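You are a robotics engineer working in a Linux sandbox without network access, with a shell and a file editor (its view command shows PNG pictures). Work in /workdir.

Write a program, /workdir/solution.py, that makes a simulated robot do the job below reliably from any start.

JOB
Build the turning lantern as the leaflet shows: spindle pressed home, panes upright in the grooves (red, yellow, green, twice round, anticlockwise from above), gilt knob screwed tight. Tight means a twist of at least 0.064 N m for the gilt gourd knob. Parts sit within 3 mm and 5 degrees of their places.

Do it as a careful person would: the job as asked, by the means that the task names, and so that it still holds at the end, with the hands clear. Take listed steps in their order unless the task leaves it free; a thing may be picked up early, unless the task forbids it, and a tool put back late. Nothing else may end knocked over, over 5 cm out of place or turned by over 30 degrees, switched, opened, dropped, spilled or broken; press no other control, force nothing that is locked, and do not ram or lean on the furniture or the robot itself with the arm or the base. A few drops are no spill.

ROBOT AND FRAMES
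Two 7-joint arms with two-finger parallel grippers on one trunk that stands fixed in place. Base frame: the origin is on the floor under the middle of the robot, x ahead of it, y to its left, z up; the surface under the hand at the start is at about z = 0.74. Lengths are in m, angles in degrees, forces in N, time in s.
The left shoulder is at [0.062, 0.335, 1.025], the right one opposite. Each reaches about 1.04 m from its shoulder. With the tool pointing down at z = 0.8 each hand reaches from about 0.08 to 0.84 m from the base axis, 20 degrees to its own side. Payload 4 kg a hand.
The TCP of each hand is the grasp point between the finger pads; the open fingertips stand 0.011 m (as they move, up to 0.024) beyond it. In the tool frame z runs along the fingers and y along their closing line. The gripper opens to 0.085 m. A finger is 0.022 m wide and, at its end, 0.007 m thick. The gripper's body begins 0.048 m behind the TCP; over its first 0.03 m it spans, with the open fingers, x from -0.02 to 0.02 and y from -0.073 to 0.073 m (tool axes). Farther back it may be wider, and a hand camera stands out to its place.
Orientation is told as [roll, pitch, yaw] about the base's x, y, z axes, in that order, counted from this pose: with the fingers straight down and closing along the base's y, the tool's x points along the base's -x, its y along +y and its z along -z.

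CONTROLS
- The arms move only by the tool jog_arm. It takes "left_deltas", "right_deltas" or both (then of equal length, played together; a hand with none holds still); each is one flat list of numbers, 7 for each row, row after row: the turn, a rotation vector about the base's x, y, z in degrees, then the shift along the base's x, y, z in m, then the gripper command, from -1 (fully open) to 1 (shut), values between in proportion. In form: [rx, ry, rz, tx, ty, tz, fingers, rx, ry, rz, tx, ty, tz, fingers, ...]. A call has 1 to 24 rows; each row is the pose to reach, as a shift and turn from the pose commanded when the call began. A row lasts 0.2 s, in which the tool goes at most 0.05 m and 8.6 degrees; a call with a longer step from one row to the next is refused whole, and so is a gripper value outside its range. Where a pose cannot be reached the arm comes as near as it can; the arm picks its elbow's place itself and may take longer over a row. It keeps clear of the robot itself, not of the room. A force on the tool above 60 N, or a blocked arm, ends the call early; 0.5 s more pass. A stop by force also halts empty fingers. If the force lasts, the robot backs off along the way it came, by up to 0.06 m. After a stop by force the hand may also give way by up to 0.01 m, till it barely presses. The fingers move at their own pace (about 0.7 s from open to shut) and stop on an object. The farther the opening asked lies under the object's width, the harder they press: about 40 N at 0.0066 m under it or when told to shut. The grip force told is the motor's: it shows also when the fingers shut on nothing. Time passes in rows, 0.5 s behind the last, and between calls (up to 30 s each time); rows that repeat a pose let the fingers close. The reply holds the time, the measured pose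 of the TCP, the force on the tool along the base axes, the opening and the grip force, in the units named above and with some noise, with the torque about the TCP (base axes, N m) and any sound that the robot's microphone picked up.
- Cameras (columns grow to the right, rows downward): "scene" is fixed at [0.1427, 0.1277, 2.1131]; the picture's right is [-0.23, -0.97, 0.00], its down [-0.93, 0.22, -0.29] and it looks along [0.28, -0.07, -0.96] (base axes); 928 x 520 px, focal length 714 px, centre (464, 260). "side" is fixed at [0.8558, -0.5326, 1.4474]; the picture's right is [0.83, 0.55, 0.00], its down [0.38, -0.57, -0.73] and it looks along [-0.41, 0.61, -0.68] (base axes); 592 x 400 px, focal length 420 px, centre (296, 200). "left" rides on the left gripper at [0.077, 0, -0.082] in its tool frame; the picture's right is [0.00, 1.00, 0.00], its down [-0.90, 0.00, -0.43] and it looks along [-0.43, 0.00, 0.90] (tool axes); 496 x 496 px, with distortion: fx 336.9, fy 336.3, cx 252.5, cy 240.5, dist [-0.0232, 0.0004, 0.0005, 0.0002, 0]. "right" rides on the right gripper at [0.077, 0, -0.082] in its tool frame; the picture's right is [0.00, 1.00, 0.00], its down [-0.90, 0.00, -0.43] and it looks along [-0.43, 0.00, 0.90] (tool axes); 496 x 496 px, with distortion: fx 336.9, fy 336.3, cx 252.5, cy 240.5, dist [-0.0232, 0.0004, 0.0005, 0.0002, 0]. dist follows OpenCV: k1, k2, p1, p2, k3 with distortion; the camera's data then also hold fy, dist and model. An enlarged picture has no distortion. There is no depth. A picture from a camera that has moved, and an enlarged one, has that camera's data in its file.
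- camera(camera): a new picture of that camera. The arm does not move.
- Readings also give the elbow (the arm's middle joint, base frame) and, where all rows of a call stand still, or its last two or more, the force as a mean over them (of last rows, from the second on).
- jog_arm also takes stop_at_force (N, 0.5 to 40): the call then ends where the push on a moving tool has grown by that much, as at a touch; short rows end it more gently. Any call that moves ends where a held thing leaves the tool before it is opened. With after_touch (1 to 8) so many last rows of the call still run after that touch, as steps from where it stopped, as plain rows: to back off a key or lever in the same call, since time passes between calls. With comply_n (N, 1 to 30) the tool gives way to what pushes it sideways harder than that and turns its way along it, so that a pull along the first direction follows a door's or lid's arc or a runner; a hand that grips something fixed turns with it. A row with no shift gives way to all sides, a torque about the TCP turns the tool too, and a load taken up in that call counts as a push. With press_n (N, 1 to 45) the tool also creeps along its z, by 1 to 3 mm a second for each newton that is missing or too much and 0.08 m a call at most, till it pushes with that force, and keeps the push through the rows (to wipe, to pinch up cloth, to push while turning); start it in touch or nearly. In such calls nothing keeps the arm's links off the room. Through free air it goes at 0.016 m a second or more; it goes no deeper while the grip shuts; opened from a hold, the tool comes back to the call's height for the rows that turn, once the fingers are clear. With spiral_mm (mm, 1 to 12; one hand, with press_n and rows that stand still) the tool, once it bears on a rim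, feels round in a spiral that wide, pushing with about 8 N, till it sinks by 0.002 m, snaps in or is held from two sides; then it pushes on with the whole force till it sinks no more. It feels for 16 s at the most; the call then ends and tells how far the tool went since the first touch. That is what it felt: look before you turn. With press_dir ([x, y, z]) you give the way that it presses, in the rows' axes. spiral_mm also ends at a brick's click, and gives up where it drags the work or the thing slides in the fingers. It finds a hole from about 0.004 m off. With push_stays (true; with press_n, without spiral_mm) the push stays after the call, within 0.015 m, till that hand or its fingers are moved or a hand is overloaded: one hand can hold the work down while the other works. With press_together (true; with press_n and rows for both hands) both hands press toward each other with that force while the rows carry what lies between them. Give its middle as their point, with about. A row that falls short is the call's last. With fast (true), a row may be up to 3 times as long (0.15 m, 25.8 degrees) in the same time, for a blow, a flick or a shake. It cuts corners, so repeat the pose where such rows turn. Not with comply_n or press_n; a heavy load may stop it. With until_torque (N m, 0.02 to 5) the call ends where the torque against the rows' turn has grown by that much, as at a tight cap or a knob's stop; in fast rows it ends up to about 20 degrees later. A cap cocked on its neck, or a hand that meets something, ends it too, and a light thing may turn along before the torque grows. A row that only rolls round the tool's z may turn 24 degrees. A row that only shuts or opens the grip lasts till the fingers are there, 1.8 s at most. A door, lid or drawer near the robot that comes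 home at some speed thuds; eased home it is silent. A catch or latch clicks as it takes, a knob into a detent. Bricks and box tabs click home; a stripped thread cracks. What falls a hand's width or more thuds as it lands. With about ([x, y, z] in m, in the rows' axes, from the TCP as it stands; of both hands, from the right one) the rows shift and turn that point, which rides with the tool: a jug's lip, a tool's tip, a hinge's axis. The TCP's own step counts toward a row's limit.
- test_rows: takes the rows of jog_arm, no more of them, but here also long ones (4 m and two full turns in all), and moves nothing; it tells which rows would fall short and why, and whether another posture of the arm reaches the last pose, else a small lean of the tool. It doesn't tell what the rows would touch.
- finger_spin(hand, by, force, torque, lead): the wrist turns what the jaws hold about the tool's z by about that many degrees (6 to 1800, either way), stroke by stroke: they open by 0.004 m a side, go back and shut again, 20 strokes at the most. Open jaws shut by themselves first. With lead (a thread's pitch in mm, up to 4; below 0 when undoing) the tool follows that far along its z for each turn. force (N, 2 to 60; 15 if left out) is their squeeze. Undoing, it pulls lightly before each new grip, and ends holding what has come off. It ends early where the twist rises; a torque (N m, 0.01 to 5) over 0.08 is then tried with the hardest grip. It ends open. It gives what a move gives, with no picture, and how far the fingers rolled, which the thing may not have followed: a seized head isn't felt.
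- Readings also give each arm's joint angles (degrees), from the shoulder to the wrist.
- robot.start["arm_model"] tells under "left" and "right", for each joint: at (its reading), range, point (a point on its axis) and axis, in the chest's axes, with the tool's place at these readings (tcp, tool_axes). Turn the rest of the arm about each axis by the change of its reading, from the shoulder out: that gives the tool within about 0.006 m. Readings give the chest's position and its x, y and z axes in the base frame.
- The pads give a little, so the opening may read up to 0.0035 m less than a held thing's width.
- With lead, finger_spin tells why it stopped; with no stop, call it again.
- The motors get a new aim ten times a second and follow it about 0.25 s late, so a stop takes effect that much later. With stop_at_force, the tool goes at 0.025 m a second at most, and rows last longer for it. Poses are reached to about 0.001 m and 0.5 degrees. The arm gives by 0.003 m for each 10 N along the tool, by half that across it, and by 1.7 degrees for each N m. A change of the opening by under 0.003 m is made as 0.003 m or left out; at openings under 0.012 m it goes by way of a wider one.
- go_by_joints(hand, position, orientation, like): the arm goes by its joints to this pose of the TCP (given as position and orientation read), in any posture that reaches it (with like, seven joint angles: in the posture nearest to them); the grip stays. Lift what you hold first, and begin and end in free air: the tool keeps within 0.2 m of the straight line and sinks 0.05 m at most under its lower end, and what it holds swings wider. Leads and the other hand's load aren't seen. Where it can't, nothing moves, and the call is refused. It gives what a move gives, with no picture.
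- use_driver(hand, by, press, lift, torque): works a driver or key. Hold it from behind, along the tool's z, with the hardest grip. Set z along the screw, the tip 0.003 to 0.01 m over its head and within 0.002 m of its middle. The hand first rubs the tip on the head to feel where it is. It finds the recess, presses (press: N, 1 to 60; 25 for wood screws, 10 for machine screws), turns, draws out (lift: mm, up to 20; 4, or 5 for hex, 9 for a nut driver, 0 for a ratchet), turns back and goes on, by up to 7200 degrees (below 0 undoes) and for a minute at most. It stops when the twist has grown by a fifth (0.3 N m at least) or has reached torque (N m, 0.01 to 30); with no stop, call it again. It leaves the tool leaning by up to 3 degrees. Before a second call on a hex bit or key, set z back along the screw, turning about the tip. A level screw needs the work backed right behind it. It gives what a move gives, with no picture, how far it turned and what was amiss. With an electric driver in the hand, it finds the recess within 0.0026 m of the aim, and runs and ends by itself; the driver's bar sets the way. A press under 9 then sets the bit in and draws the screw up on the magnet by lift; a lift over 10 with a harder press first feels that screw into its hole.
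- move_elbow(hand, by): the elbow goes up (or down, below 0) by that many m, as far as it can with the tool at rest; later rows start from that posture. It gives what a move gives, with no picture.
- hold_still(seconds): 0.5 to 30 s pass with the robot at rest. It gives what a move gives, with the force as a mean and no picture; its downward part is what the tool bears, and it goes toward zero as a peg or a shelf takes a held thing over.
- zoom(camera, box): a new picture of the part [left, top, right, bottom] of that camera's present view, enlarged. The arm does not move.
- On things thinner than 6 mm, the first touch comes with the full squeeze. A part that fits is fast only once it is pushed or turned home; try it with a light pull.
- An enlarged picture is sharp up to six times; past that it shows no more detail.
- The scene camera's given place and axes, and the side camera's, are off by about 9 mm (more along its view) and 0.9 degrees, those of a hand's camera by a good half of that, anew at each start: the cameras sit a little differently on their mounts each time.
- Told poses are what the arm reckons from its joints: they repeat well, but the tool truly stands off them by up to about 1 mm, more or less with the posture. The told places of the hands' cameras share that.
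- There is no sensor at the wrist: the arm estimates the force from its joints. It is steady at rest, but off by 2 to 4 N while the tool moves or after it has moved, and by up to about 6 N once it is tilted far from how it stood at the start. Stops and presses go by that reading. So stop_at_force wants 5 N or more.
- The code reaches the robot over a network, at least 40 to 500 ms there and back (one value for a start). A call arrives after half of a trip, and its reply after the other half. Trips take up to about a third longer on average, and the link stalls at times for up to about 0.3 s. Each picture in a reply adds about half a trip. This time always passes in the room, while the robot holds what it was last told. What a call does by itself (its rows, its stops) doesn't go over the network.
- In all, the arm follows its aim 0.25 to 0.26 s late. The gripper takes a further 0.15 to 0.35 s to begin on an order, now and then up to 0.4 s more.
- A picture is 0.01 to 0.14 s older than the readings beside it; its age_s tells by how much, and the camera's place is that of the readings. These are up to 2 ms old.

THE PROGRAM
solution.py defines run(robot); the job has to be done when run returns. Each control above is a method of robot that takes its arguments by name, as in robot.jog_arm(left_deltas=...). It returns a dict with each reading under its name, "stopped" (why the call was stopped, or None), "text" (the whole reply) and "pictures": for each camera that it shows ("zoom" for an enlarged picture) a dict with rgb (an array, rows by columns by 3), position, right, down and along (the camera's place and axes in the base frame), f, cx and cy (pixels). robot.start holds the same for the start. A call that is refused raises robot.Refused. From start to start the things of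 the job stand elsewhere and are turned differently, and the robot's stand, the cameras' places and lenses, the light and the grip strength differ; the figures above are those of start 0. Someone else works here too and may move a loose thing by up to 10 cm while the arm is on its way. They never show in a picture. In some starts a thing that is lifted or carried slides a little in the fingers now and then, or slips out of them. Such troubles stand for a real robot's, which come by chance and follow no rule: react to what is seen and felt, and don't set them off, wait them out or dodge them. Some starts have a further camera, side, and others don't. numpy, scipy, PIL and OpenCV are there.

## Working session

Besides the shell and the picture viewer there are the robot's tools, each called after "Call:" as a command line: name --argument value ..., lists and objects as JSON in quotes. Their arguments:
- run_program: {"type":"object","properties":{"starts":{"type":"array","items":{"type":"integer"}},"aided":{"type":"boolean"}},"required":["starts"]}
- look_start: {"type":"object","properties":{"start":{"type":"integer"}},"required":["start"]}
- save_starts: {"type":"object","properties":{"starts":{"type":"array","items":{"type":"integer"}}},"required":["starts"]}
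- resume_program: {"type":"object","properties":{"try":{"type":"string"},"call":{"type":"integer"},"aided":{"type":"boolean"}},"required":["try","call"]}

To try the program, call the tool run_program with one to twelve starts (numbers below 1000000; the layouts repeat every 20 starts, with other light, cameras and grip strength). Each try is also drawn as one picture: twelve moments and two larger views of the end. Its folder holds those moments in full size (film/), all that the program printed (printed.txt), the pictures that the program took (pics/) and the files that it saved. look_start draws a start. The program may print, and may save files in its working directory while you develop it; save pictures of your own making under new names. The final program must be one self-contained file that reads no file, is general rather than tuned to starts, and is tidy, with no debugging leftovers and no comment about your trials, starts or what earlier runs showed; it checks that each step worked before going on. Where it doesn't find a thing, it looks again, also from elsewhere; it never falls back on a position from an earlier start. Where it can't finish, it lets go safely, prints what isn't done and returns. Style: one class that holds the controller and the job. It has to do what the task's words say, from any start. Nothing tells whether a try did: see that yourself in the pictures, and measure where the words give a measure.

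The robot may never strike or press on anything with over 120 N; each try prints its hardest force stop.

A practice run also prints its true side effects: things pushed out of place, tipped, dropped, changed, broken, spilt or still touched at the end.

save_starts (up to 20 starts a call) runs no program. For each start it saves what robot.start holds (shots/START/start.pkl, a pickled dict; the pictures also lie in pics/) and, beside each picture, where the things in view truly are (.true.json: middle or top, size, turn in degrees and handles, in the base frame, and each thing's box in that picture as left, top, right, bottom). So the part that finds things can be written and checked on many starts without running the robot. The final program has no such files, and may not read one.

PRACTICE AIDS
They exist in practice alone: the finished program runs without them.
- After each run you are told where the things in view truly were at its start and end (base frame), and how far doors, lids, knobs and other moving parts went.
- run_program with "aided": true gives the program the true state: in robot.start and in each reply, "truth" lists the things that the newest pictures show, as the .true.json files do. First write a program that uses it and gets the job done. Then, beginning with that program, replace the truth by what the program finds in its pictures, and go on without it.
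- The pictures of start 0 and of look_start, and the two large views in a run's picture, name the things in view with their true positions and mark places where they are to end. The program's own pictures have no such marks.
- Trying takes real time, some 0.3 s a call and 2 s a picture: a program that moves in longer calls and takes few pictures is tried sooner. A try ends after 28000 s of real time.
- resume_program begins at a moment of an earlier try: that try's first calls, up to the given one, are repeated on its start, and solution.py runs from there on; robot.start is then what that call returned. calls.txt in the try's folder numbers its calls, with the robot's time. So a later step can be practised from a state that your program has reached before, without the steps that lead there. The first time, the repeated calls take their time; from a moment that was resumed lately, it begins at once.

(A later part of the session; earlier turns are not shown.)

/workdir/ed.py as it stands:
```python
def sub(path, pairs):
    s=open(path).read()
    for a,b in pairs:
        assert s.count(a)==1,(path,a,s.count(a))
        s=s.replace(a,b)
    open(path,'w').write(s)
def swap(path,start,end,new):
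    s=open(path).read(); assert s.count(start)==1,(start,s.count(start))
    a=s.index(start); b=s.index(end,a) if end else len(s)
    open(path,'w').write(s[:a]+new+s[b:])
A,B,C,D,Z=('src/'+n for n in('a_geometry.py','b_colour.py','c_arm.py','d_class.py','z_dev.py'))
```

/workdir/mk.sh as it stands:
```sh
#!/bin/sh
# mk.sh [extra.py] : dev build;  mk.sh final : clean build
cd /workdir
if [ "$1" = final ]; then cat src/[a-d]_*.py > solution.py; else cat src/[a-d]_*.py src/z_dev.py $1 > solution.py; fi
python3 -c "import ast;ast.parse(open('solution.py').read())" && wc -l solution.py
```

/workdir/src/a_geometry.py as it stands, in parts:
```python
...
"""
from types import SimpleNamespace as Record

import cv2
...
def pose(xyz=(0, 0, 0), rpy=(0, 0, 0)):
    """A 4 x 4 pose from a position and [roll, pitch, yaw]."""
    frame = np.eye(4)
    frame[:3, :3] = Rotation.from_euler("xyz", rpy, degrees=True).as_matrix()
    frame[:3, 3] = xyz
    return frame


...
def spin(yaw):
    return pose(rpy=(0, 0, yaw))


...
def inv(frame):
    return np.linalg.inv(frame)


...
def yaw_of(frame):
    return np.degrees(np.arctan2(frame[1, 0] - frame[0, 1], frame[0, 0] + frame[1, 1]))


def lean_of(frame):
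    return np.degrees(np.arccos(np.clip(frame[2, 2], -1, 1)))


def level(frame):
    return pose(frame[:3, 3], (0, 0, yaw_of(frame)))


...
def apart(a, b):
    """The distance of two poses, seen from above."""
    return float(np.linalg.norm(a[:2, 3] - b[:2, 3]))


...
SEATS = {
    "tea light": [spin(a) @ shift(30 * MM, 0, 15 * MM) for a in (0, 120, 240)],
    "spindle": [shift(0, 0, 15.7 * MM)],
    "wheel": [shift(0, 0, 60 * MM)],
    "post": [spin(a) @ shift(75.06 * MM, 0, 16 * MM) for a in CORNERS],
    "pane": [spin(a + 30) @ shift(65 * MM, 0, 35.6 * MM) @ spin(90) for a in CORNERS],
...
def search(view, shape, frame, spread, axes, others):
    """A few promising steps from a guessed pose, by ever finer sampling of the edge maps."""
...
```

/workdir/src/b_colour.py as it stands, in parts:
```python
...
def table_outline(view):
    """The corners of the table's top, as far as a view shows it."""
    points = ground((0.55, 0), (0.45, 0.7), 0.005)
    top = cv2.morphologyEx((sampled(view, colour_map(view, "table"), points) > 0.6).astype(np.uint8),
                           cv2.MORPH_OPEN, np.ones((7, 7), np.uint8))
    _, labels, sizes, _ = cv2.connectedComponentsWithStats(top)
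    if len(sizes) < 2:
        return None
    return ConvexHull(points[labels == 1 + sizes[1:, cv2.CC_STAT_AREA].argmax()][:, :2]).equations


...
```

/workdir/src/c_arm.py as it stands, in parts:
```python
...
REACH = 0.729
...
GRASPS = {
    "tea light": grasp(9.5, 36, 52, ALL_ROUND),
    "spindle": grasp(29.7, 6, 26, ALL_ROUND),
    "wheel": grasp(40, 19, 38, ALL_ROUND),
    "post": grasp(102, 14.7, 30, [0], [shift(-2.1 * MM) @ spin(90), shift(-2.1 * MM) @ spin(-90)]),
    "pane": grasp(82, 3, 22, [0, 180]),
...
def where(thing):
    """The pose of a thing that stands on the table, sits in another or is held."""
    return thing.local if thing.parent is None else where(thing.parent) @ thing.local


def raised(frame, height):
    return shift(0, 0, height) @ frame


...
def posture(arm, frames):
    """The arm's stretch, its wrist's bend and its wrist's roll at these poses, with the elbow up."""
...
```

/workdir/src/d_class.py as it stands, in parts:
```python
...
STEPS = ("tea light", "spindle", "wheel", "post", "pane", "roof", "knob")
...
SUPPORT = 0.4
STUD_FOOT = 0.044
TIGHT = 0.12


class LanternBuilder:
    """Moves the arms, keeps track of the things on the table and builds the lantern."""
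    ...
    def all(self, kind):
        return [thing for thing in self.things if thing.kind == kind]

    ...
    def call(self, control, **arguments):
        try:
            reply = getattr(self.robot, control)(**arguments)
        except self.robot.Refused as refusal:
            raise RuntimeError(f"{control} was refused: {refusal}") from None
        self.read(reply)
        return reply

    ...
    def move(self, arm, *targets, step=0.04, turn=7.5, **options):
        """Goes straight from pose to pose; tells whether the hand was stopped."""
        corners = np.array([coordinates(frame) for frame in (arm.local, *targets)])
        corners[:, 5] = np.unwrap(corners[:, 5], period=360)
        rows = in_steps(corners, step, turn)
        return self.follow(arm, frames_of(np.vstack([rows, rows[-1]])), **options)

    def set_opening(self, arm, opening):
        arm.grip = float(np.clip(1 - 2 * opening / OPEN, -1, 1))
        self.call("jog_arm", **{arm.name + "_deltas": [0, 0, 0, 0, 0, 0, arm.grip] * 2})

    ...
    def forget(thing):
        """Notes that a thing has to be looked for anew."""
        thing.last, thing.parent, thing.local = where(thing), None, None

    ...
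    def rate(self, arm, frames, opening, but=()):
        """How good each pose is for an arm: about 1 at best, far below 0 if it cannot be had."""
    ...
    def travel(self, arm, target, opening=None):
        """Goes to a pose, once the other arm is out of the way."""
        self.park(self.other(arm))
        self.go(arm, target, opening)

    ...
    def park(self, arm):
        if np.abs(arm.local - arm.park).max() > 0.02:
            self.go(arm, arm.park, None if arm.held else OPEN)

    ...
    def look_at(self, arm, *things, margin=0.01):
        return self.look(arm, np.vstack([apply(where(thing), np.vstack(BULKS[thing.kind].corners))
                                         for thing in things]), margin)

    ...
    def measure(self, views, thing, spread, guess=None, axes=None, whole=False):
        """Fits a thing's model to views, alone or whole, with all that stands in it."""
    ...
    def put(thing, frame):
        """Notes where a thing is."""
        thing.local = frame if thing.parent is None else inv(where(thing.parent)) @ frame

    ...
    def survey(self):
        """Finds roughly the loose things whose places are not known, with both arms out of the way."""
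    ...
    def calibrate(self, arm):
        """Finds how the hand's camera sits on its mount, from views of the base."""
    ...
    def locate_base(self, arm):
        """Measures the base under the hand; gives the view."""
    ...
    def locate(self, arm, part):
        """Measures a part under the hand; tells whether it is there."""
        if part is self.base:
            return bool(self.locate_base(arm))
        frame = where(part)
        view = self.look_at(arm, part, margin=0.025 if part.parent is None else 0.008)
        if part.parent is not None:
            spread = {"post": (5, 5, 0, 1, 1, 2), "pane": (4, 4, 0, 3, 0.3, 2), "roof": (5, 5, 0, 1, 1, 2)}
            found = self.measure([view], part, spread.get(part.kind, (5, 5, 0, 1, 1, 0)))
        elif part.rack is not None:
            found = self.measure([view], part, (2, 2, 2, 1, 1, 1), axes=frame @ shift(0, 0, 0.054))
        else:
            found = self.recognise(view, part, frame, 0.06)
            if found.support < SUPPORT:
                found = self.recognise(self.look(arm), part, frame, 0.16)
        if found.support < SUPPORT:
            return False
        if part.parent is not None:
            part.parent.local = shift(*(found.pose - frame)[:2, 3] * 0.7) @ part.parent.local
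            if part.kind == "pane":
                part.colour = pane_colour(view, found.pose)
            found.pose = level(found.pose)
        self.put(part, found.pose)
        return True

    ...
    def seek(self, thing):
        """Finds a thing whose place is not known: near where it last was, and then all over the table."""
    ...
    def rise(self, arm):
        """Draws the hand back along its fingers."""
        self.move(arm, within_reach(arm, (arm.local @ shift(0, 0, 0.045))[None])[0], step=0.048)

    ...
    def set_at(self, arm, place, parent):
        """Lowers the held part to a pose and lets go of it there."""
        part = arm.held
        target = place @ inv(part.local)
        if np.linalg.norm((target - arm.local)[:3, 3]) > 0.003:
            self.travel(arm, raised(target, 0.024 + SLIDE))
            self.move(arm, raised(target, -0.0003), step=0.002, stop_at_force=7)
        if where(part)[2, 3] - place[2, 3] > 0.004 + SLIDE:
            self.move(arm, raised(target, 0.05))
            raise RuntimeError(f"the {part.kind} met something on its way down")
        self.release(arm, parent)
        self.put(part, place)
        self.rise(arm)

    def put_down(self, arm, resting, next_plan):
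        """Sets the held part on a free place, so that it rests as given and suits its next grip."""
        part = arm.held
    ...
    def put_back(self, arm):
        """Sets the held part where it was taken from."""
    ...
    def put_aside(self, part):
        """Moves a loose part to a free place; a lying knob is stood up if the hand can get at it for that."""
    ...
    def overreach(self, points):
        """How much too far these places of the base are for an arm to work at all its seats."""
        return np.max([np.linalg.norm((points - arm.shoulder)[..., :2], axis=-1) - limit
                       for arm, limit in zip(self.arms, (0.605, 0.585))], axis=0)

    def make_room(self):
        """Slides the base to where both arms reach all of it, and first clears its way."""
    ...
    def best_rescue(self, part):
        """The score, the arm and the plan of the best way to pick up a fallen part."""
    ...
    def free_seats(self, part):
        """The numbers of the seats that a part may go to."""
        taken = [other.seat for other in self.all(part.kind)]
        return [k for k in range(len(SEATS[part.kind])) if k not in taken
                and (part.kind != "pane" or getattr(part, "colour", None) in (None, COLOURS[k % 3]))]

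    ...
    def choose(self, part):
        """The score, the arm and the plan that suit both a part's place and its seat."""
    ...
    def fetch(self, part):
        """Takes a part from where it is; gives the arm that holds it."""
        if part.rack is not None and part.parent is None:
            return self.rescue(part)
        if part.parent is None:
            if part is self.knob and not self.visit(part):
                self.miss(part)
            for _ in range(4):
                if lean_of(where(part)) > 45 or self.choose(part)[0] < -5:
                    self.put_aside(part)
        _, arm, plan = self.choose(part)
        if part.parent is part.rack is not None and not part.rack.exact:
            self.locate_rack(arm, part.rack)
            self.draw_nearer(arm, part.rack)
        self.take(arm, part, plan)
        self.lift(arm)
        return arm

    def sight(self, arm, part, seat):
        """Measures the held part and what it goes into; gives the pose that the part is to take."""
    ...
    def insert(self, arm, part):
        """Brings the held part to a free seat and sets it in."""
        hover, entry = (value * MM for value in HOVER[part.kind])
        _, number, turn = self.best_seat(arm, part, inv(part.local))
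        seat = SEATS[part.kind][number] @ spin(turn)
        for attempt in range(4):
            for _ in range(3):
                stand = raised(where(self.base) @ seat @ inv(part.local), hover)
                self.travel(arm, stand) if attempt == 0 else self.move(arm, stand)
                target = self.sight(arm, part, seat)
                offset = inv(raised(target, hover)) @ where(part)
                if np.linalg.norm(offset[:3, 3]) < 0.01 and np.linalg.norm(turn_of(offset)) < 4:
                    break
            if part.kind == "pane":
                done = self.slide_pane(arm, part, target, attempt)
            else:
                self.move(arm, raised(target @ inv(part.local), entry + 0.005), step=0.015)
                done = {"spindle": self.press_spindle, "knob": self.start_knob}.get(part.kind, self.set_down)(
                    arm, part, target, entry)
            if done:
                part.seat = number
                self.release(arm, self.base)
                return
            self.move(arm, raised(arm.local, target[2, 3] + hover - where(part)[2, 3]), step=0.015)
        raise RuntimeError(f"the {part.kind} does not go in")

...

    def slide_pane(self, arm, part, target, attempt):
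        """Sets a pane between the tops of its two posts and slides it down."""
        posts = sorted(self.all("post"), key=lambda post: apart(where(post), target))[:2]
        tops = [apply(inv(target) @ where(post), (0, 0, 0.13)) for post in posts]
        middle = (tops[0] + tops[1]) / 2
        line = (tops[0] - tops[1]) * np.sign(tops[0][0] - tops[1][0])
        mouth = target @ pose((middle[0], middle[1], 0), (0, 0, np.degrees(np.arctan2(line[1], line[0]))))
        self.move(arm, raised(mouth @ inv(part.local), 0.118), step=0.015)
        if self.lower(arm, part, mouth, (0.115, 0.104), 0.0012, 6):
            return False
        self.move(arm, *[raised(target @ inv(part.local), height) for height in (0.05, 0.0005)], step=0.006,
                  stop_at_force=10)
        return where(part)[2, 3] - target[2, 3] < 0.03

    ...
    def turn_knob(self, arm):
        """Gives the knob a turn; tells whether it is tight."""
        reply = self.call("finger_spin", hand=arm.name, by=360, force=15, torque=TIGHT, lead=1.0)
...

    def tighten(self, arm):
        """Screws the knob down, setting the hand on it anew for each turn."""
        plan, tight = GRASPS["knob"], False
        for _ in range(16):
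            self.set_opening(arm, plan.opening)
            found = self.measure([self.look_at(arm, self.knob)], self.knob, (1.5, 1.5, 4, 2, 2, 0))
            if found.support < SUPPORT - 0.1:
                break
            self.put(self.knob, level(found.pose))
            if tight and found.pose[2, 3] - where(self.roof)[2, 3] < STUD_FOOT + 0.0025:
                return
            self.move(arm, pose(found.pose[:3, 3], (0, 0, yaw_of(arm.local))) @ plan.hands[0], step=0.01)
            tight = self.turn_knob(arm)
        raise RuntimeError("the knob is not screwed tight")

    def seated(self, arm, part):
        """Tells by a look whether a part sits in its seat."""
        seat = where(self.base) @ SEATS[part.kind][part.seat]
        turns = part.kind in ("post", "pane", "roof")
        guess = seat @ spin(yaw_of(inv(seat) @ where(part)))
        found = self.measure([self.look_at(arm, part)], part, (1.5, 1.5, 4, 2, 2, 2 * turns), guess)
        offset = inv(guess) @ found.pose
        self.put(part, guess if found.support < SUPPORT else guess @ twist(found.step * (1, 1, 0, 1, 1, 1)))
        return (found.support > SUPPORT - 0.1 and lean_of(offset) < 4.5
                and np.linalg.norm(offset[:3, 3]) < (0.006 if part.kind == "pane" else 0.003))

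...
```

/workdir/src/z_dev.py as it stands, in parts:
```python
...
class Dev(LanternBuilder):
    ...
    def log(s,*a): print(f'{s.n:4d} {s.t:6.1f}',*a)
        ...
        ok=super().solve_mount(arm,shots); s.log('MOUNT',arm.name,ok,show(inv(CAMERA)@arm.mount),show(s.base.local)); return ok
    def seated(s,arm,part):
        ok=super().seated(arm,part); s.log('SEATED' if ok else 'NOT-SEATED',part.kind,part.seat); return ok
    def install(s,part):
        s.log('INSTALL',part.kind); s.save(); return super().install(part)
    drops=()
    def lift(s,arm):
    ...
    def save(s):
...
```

```bash
cd /workdir && for d in runs/01[6-9]_* runs/02*; do grep -a -B3 'NOT-SEATED' $d/printed.txt | grep -a 'fit#\|NOT-S' | cut -c1-170 | sed "s|^|$(basename $d) |"; done; echo; grep -a -h -B1 ' SEATED' runs/019_*/printed.txt runs/020_*/printed.txt | grep -a 'fit#' | python3 -c "
import sys,re,collections,numpy as np
d=collections.defaultdict(list)
for l in sys.stdin:
    m=re.search(r'fit#\d+ (.*?) \[.*step \[(.*?)\] sup (\S+)',l)
    if m: d[m[1]].append([float(x) for x in m[2].split(',')]+[float(m[3])])
for k,v in d.items():
    v=np.array(v); print(k,len(v),'absmax',np.abs(v[:,:6]).max(0),'zmean %.2f'%v[:,2].mean(),'sup min',np.sort(v[:,6])[:4])
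"
```

```text
020_start30  423 1090.0   fit#165 knob [534.9 4.6 932.2|0.1 -0.8 -49.0] step [0.3, -0.3, 0.0, 0.1, -0.8, 0.0] sup 0.62 n500 t0.4
020_start30  425 1092.3   fit#166 knob [535.0 4.8 933.8|0.0 -0.5 -49.0] step [1.4, 0.7, 3.8, 0.0, -0.5, 0.0] sup 0.55 n500 t0.4
020_start30  425 1092.3 NOT-SEATED knob 0
020_start33  400 1005.7   fit#167 knob [485.3 61.8 932.0|0.7 0.4 -159.1] step [0.0, 0.2, -0.1, 0.7, 0.4, 0.0] sup 0.58 n500 t0.4
020_start33  402 1007.6   fit#168 knob [485.2 61.9 932.9|0.6 -0.1 -159.1] step [-0.6, 1.3, 2.9, 0.6, -0.1, 0.0] sup 0.55 n500 t0.4
020_start33  402 1007.6 NOT-SEATED knob 0
020_start34  411  972.6   fit#173 knob [484.9 61.9 931.8|0.1 -0.5 -61.3] step [-0.5, -0.6, -0.2, 0.1, -0.5, 0.0] sup 0.62 n500 t0.4
020_start34  413  974.2   fit#174 knob [484.9 61.8 932.7|-0.4 -0.9 -61.3] step [1.4, -0.5, 2.7, -0.4, -0.9, 0.0] sup 0.57 n500 t0.4
020_start34  413  974.2 NOT-SEATED knob 0

tea light 53 absmax [0.9 1.3 2.  0.6 0.9 0. ] zmean -1.10 sup min [0.54 0.55 0.55 0.55]
spindle 17 absmax [0.5 1.1 1.3 1.  0.3 0. ] zmean -0.43 sup min [0.68 0.7  0.76 0.77]
wheel 17 absmax [0.7 0.9 1.5 0.3 0.4 0. ] zmean 0.74 sup min [0.71 0.75 0.76 0.76]
post 102 absmax [0.8 0.6 1.  0.4 0.2 0.8] zmean -0.19 sup min [0.74 0.74 0.75 0.75]
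pane 88 absmax [0.3 1.4 3.  0.9 1.1 0.6] zmean 0.92 sup min [0.72 0.76 0.78 0.78]
roof 14 absmax [0.6 0.9 1.  0.2 0.2 0.1] zmean 0.60 sup min [0.66 0.66 0.66 0.66]
knob 10 absmax [1.5 1.5 2.8 0.9 0.7 0. ] zmean 1.93 sup min [0.54 0.55 0.55 0.55]
```

```bash
cd /workdir && cat > e1.py <<'EOF'
from ed import *
sub(A,[('from types import SimpleNamespace as Record\n','from contextlib import suppress\nfrom types import SimpleNamespace as Record\n')])
sub(B,[('''    if len(sizes) < 2:
        return None
''',''),('"""The corners of the table\'s top, as far as a view shows it."""','"""The lines that bound the table\'s top, as far as a view shows it."""')])
sub(D,[('TIGHT = 0.12\n','TIGHT = 0.12\nTRIES = 7\nTROUBLES = (RuntimeError, ValueError)\n'),
('''        part = arm.held
        if part.usual and part.rack is not None:
            self.set_at(arm, max((where(part.rack) @ part.slot @ spin(turn) for turn in GRASPS[part.kind].turns), key=lambda
                                 slot: self.rate(arm, [slot @ inv(part.local)], part.width)[0]), part.rack)
''','''        part = arm.held
        if part.usual and part.rack is not None:
            slots = np.array([where(part.rack) @ part.slot @ spin(turn) for turn in GRASPS[part.kind].turns])
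            self.set_at(arm, slots[self.rate(arm, slots @ inv(part.local), part.width).argmax()], part.rack)
'''),
('getattr(part, "colour", None)','part.colour'),
('''                stand = raised(where(self.base) @ seat @ inv(part.local), hover)
                self.travel(arm, stand) if attempt == 0 else self.move(arm, stand)
                target = self.sight(arm, part, seat)
''','''                stand = raised(where(self.base) @ seat @ inv(part.local), hover)
                (self.move if np.linalg.norm((stand - arm.local)[:3, 3]) < 0.02 else self.travel)(arm, stand)
                target = self.sight(arm, part, seat)
                if posture(arm, (target @ inv(part.local))[None])[0][0] > REACH + 0.004:
                    raise RuntimeError("the lantern is out of reach")
'''),
('''        for attempt in range(4):
            for _ in range(3):
                stand''','''        for _ in range(4):
            for _ in range(3):
                stand'''),
('self.slide_pane(arm, part, target, attempt)','self.slide_pane(arm, part, target)'),
('def slide_pane(self, arm, part, target, attempt):','def slide_pane(self, arm, part, target):'),
])
swap(D,'    def tighten(self, arm):',None,'''    def tighten(self):
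        """Screws the knob down, setting the hand on it anew for each turn."""
        if self.knob.seat is None:
            self.install("knob")
        arm = min(self.arms, key=lambda arm: apart(arm.local, where(self.knob)))
        plan, tight = GRASPS["knob"], False
        for _ in range(14):
            self.set_opening(arm, plan.opening)
            found = self.measure([self.look_at(arm, self.knob)], self.knob, (1.5, 1.5, 4, 2, 2, 0))
            if found.support < SUPPORT - 0.1:
                self.knob.seat = None
                self.forget(self.knob)
                raise RuntimeError("the knob is not on its stud")
            self.put(self.knob, level(found.pose))
            if tight and found.pose[2, 3] - where(self.roof)[2, 3] < STUD_FOOT + 0.003:
                return self.rise(arm)
            self.move(arm, pose(found.pose[:3, 3], (0, 0, yaw_of(arm.local))) @ plan.hands[0], step=0.01)
            tight = self.turn_knob(arm)
        raise RuntimeError("the knob does not come tight")

    def check_seat(self, arm, part):
        """Makes sure by a look that a part sits in its seat; if it does not, it is to be taken again."""
        seat = where(self.base) @ SEATS[part.kind][part.seat]
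        seat = seat @ spin(yaw_of(inv(seat) @ where(part)))
        turns = part.kind in ("post", "pane", "roof")
        for height, spread in ((0, (1.5, 1.5, 4, 2, 2, 2 * turns)), (0.008, (4, 4, 12, 5, 5, 4 * turns))):
            found = self.measure([self.look_at(arm, part, margin=0.01 + 2 * height)], part, spread, raised(seat, height))
            offset = inv(seat) @ found.pose
            if (found.support > SUPPORT - 0.1 and lean_of(offset) < 4.5
                    and np.linalg.norm(offset[:3, 3]) < (0.006 if part.kind == "pane" else 0.003)):
                return self.put(part, raised(found.pose, -offset[2, 3]))
            self.rise(arm)
            self.locate_base(arm)
            seat = where(self.base) @ SEATS[part.kind][part.seat] @ spin(yaw_of(inv(SEATS[part.kind][part.seat]) @ part.local))
        part.seat = None
        self.put(part, found.pose)
        if found.support < SUPPORT - 0.1:
            self.forget(part)
        raise RuntimeError(f"the {part.kind} does not sit in its seat")

    # ------------------------------------------------------------ the job

    def prepare(self):
        """Parks the arms, finds the things and calibrates the hands' cameras."""
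        for arm in self.arms:
            with suppress(RuntimeError):
                self.call("go_by_joints", hand=arm.name, position=arm.park[:3, 3].tolist(),
                          orientation=[0, 0, -90 * arm.side], like=[-10, 15, 0, 85, 0, 80, -80])
        self.base.local = None
        self.seek(self.base)
        for arm in self.arms:
            if not any(self.calibrate(arm) for _ in range(2)):
                raise RuntimeError(f"the {arm.name} camera could not be calibrated")
        self.base.exact, self.site = True, where(self.base)
        for thing in self.things:
            if thing.parent is None and thing is not self.base:
                thing.local = None
        self.survey()

    def next_part(self, kind):
        """The part to go on with; a fallen one that the fingers cannot get at waits for the others."""
        waiting = [part for part in self.all(kind) if part.seat is None]
        fallen = [part for part in waiting if part.rack is not None and part.parent is None]
        for part in fallen:
            if part.local is not None:
                self.forget(part)
        for thing in [waiting[0].rack, *waiting]:
            if thing is not None and thing.local is None:
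                self.seek(thing)
        if not fallen:
            return waiting[0]
        return max(waiting, key=lambda part: self.choose(part)[0] if part.parent is not None
                   else 9 if self.best_rescue(part)[0] > -3 else -5)

    def install(self, kind):
        """Puts a part of this kind in its place, from wherever it is."""
        arm = next((arm for arm in self.arms if arm.held is not None), None)
        if arm is None:
            part = self.next_part(kind)
            if kind != "tea light" or self.choose(part)[0] < -3:
                self.make_room()
            if kind == "post" and self.knob.local is not None and apart(where(self.knob), self.site) < 0.21:
                self.put_aside(self.knob)
            arm = self.fetch(part)
        part, part.usual = arm.held, True
        self.insert(arm, part)
        if part is not self.knob:
            self.rise(arm)
            self.check_seat(arm, part)

    def recover(self, keep=True):
        """Draws the hands back, and sets down what is not on its way to a seat within reach."""
        for arm in self.arms:
            if arm.held is not None and not (keep and arm.held.usual and self.overreach(where(self.base)[:3, 3]) < 0.008):
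                self.put_back(arm)
            elif arm.local[2, 3] < 1.0:
                self.rise(arm)

    def persist(self, step, *arguments):
        """Does a step; after a trouble it draws back and tries again from what it then finds."""
        for attempt in range(TRIES):
            try:
                if attempt:
                    self.recover()
                return step(*arguments)
            except TROUBLES:
                if attempt == TRIES - 1:
                    raise

    def build(self):
        """Does the job, or as much of it as can be done, and leaves the hands clear."""
        try:
            self.persist(self.prepare)
            self.assemble()
        except TROUBLES as trouble:
            left = [kind for kind in STEPS if any(part.seat is None for part in self.all(kind))]
            print(f"Stopped, as {trouble}. Not done: {', '.join(left + ['screwing the knob tight'])}.")
            with suppress(*TROUBLES):
                self.recover(keep=False)
        for arm in self.arms:
            with suppress(*TROUBLES):
                self.park(arm)

    def assemble(self):
        """Follows the leaflet's steps."""
        for kind in STEPS:
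            while any(part.seat is None for part in self.all(kind)):
                self.persist(self.install, kind)
        self.persist(self.tighten)


def run(robot):
    LanternBuilder(robot).build()
''')
sub(D,[('''        seat = where(self.base) @ SEATS[part.kind][part.seat]
        seat = seat @ spin(yaw_of(inv(seat) @ where(part)))
        turns = part.kind in ("post", "pane", "roof")
        for height, spread in ((0, (1.5, 1.5, 4, 2, 2, 2 * turns)), (0.008, (4, 4, 12, 5, 5, 4 * turns))):
''','''        place = SEATS[part.kind][part.seat]
        place = place @ spin(yaw_of(inv(place) @ part.local))
        turns = part.kind in ("post", "pane", "roof")
        for height, spread in ((0, (1.5, 1.5, 4, 2, 2, 2 * turns)), (0.008, (4, 4, 12, 5, 5, 4 * turns))):
            if height:
                self.rise(arm)
                self.locate_base(arm)
            seat = where(self.base) @ place
'''),
('''            self.rise(arm)
            self.locate_base(arm)
            seat = where(self.base) @ SEATS[part.kind][part.seat] @ spin(yaw_of(inv(SEATS[part.kind][part.seat]) @ part.local))
''',''),
('        part, part.usual = arm.held, True\n','        part = arm.held\n        part.usual = True\n')])
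sub(Z,[('''    def seated(s,arm,part):
        ok=super().seated(arm,part); s.log('SEATED' if ok else 'NOT-SEATED',part.kind,part.seat); return ok
    def install(s,part):
        s.log('INSTALL',part.kind); s.save(); return super().install(part)
''','''    def check_seat(s,arm,part):
        super().check_seat(arm,part); s.log('SEATED',part.kind,part.seat)
    def install(s,kind):
        s.log('INSTALL',kind); s.save(); return super().install(kind)
    def persist(s,step,*a):
        def logged(*a):
            try: return step(*a)
            except TROUBLES as e:
                s.log('TROUBLE',e,'@',' < '.join(f.name for f in traceback.extract_tb(e.__traceback__)[:0:-1])); raise
        return super().persist(logged,*a)
    def recover(s,keep=True):
        try: return super().recover(keep)
        except TROUBLES as e: s.log('TROUBLE in recover',e); raise
    def assemble(s):
        super().assemble(); s.log('ALL-DONE')
    def build_rest(s):
        s.assemble()
        for arm in s.arms: s.park(arm)
    def complete(s,kind):
        while any(p.seat is None for p in s.all(kind)): s.persist(s.install,kind)
''')])
EOF
python3 e1.py && ./mk.sh && cat > sm.sh <<'EOF'
#!/bin/sh
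for d in runs/$1_*; do echo "== $d seated $(grep -a -c ' SEATED' $d/printed.txt) $(grep -a 'ALL-DONE' $d/printed.txt)"; awk '{ if ($1 ~ /^[0-9]+$/) n=$1; if ($0 ~ /TROUBLE|Stopped|Error|thud|crack/) print ($1 ~ /^[0-9]+$/ ? "" : n": ")$0 }' $d/printed.txt | cut -c1-${2:-150} | tail -12; done
EOF
```

```text
2002 solution.py
```

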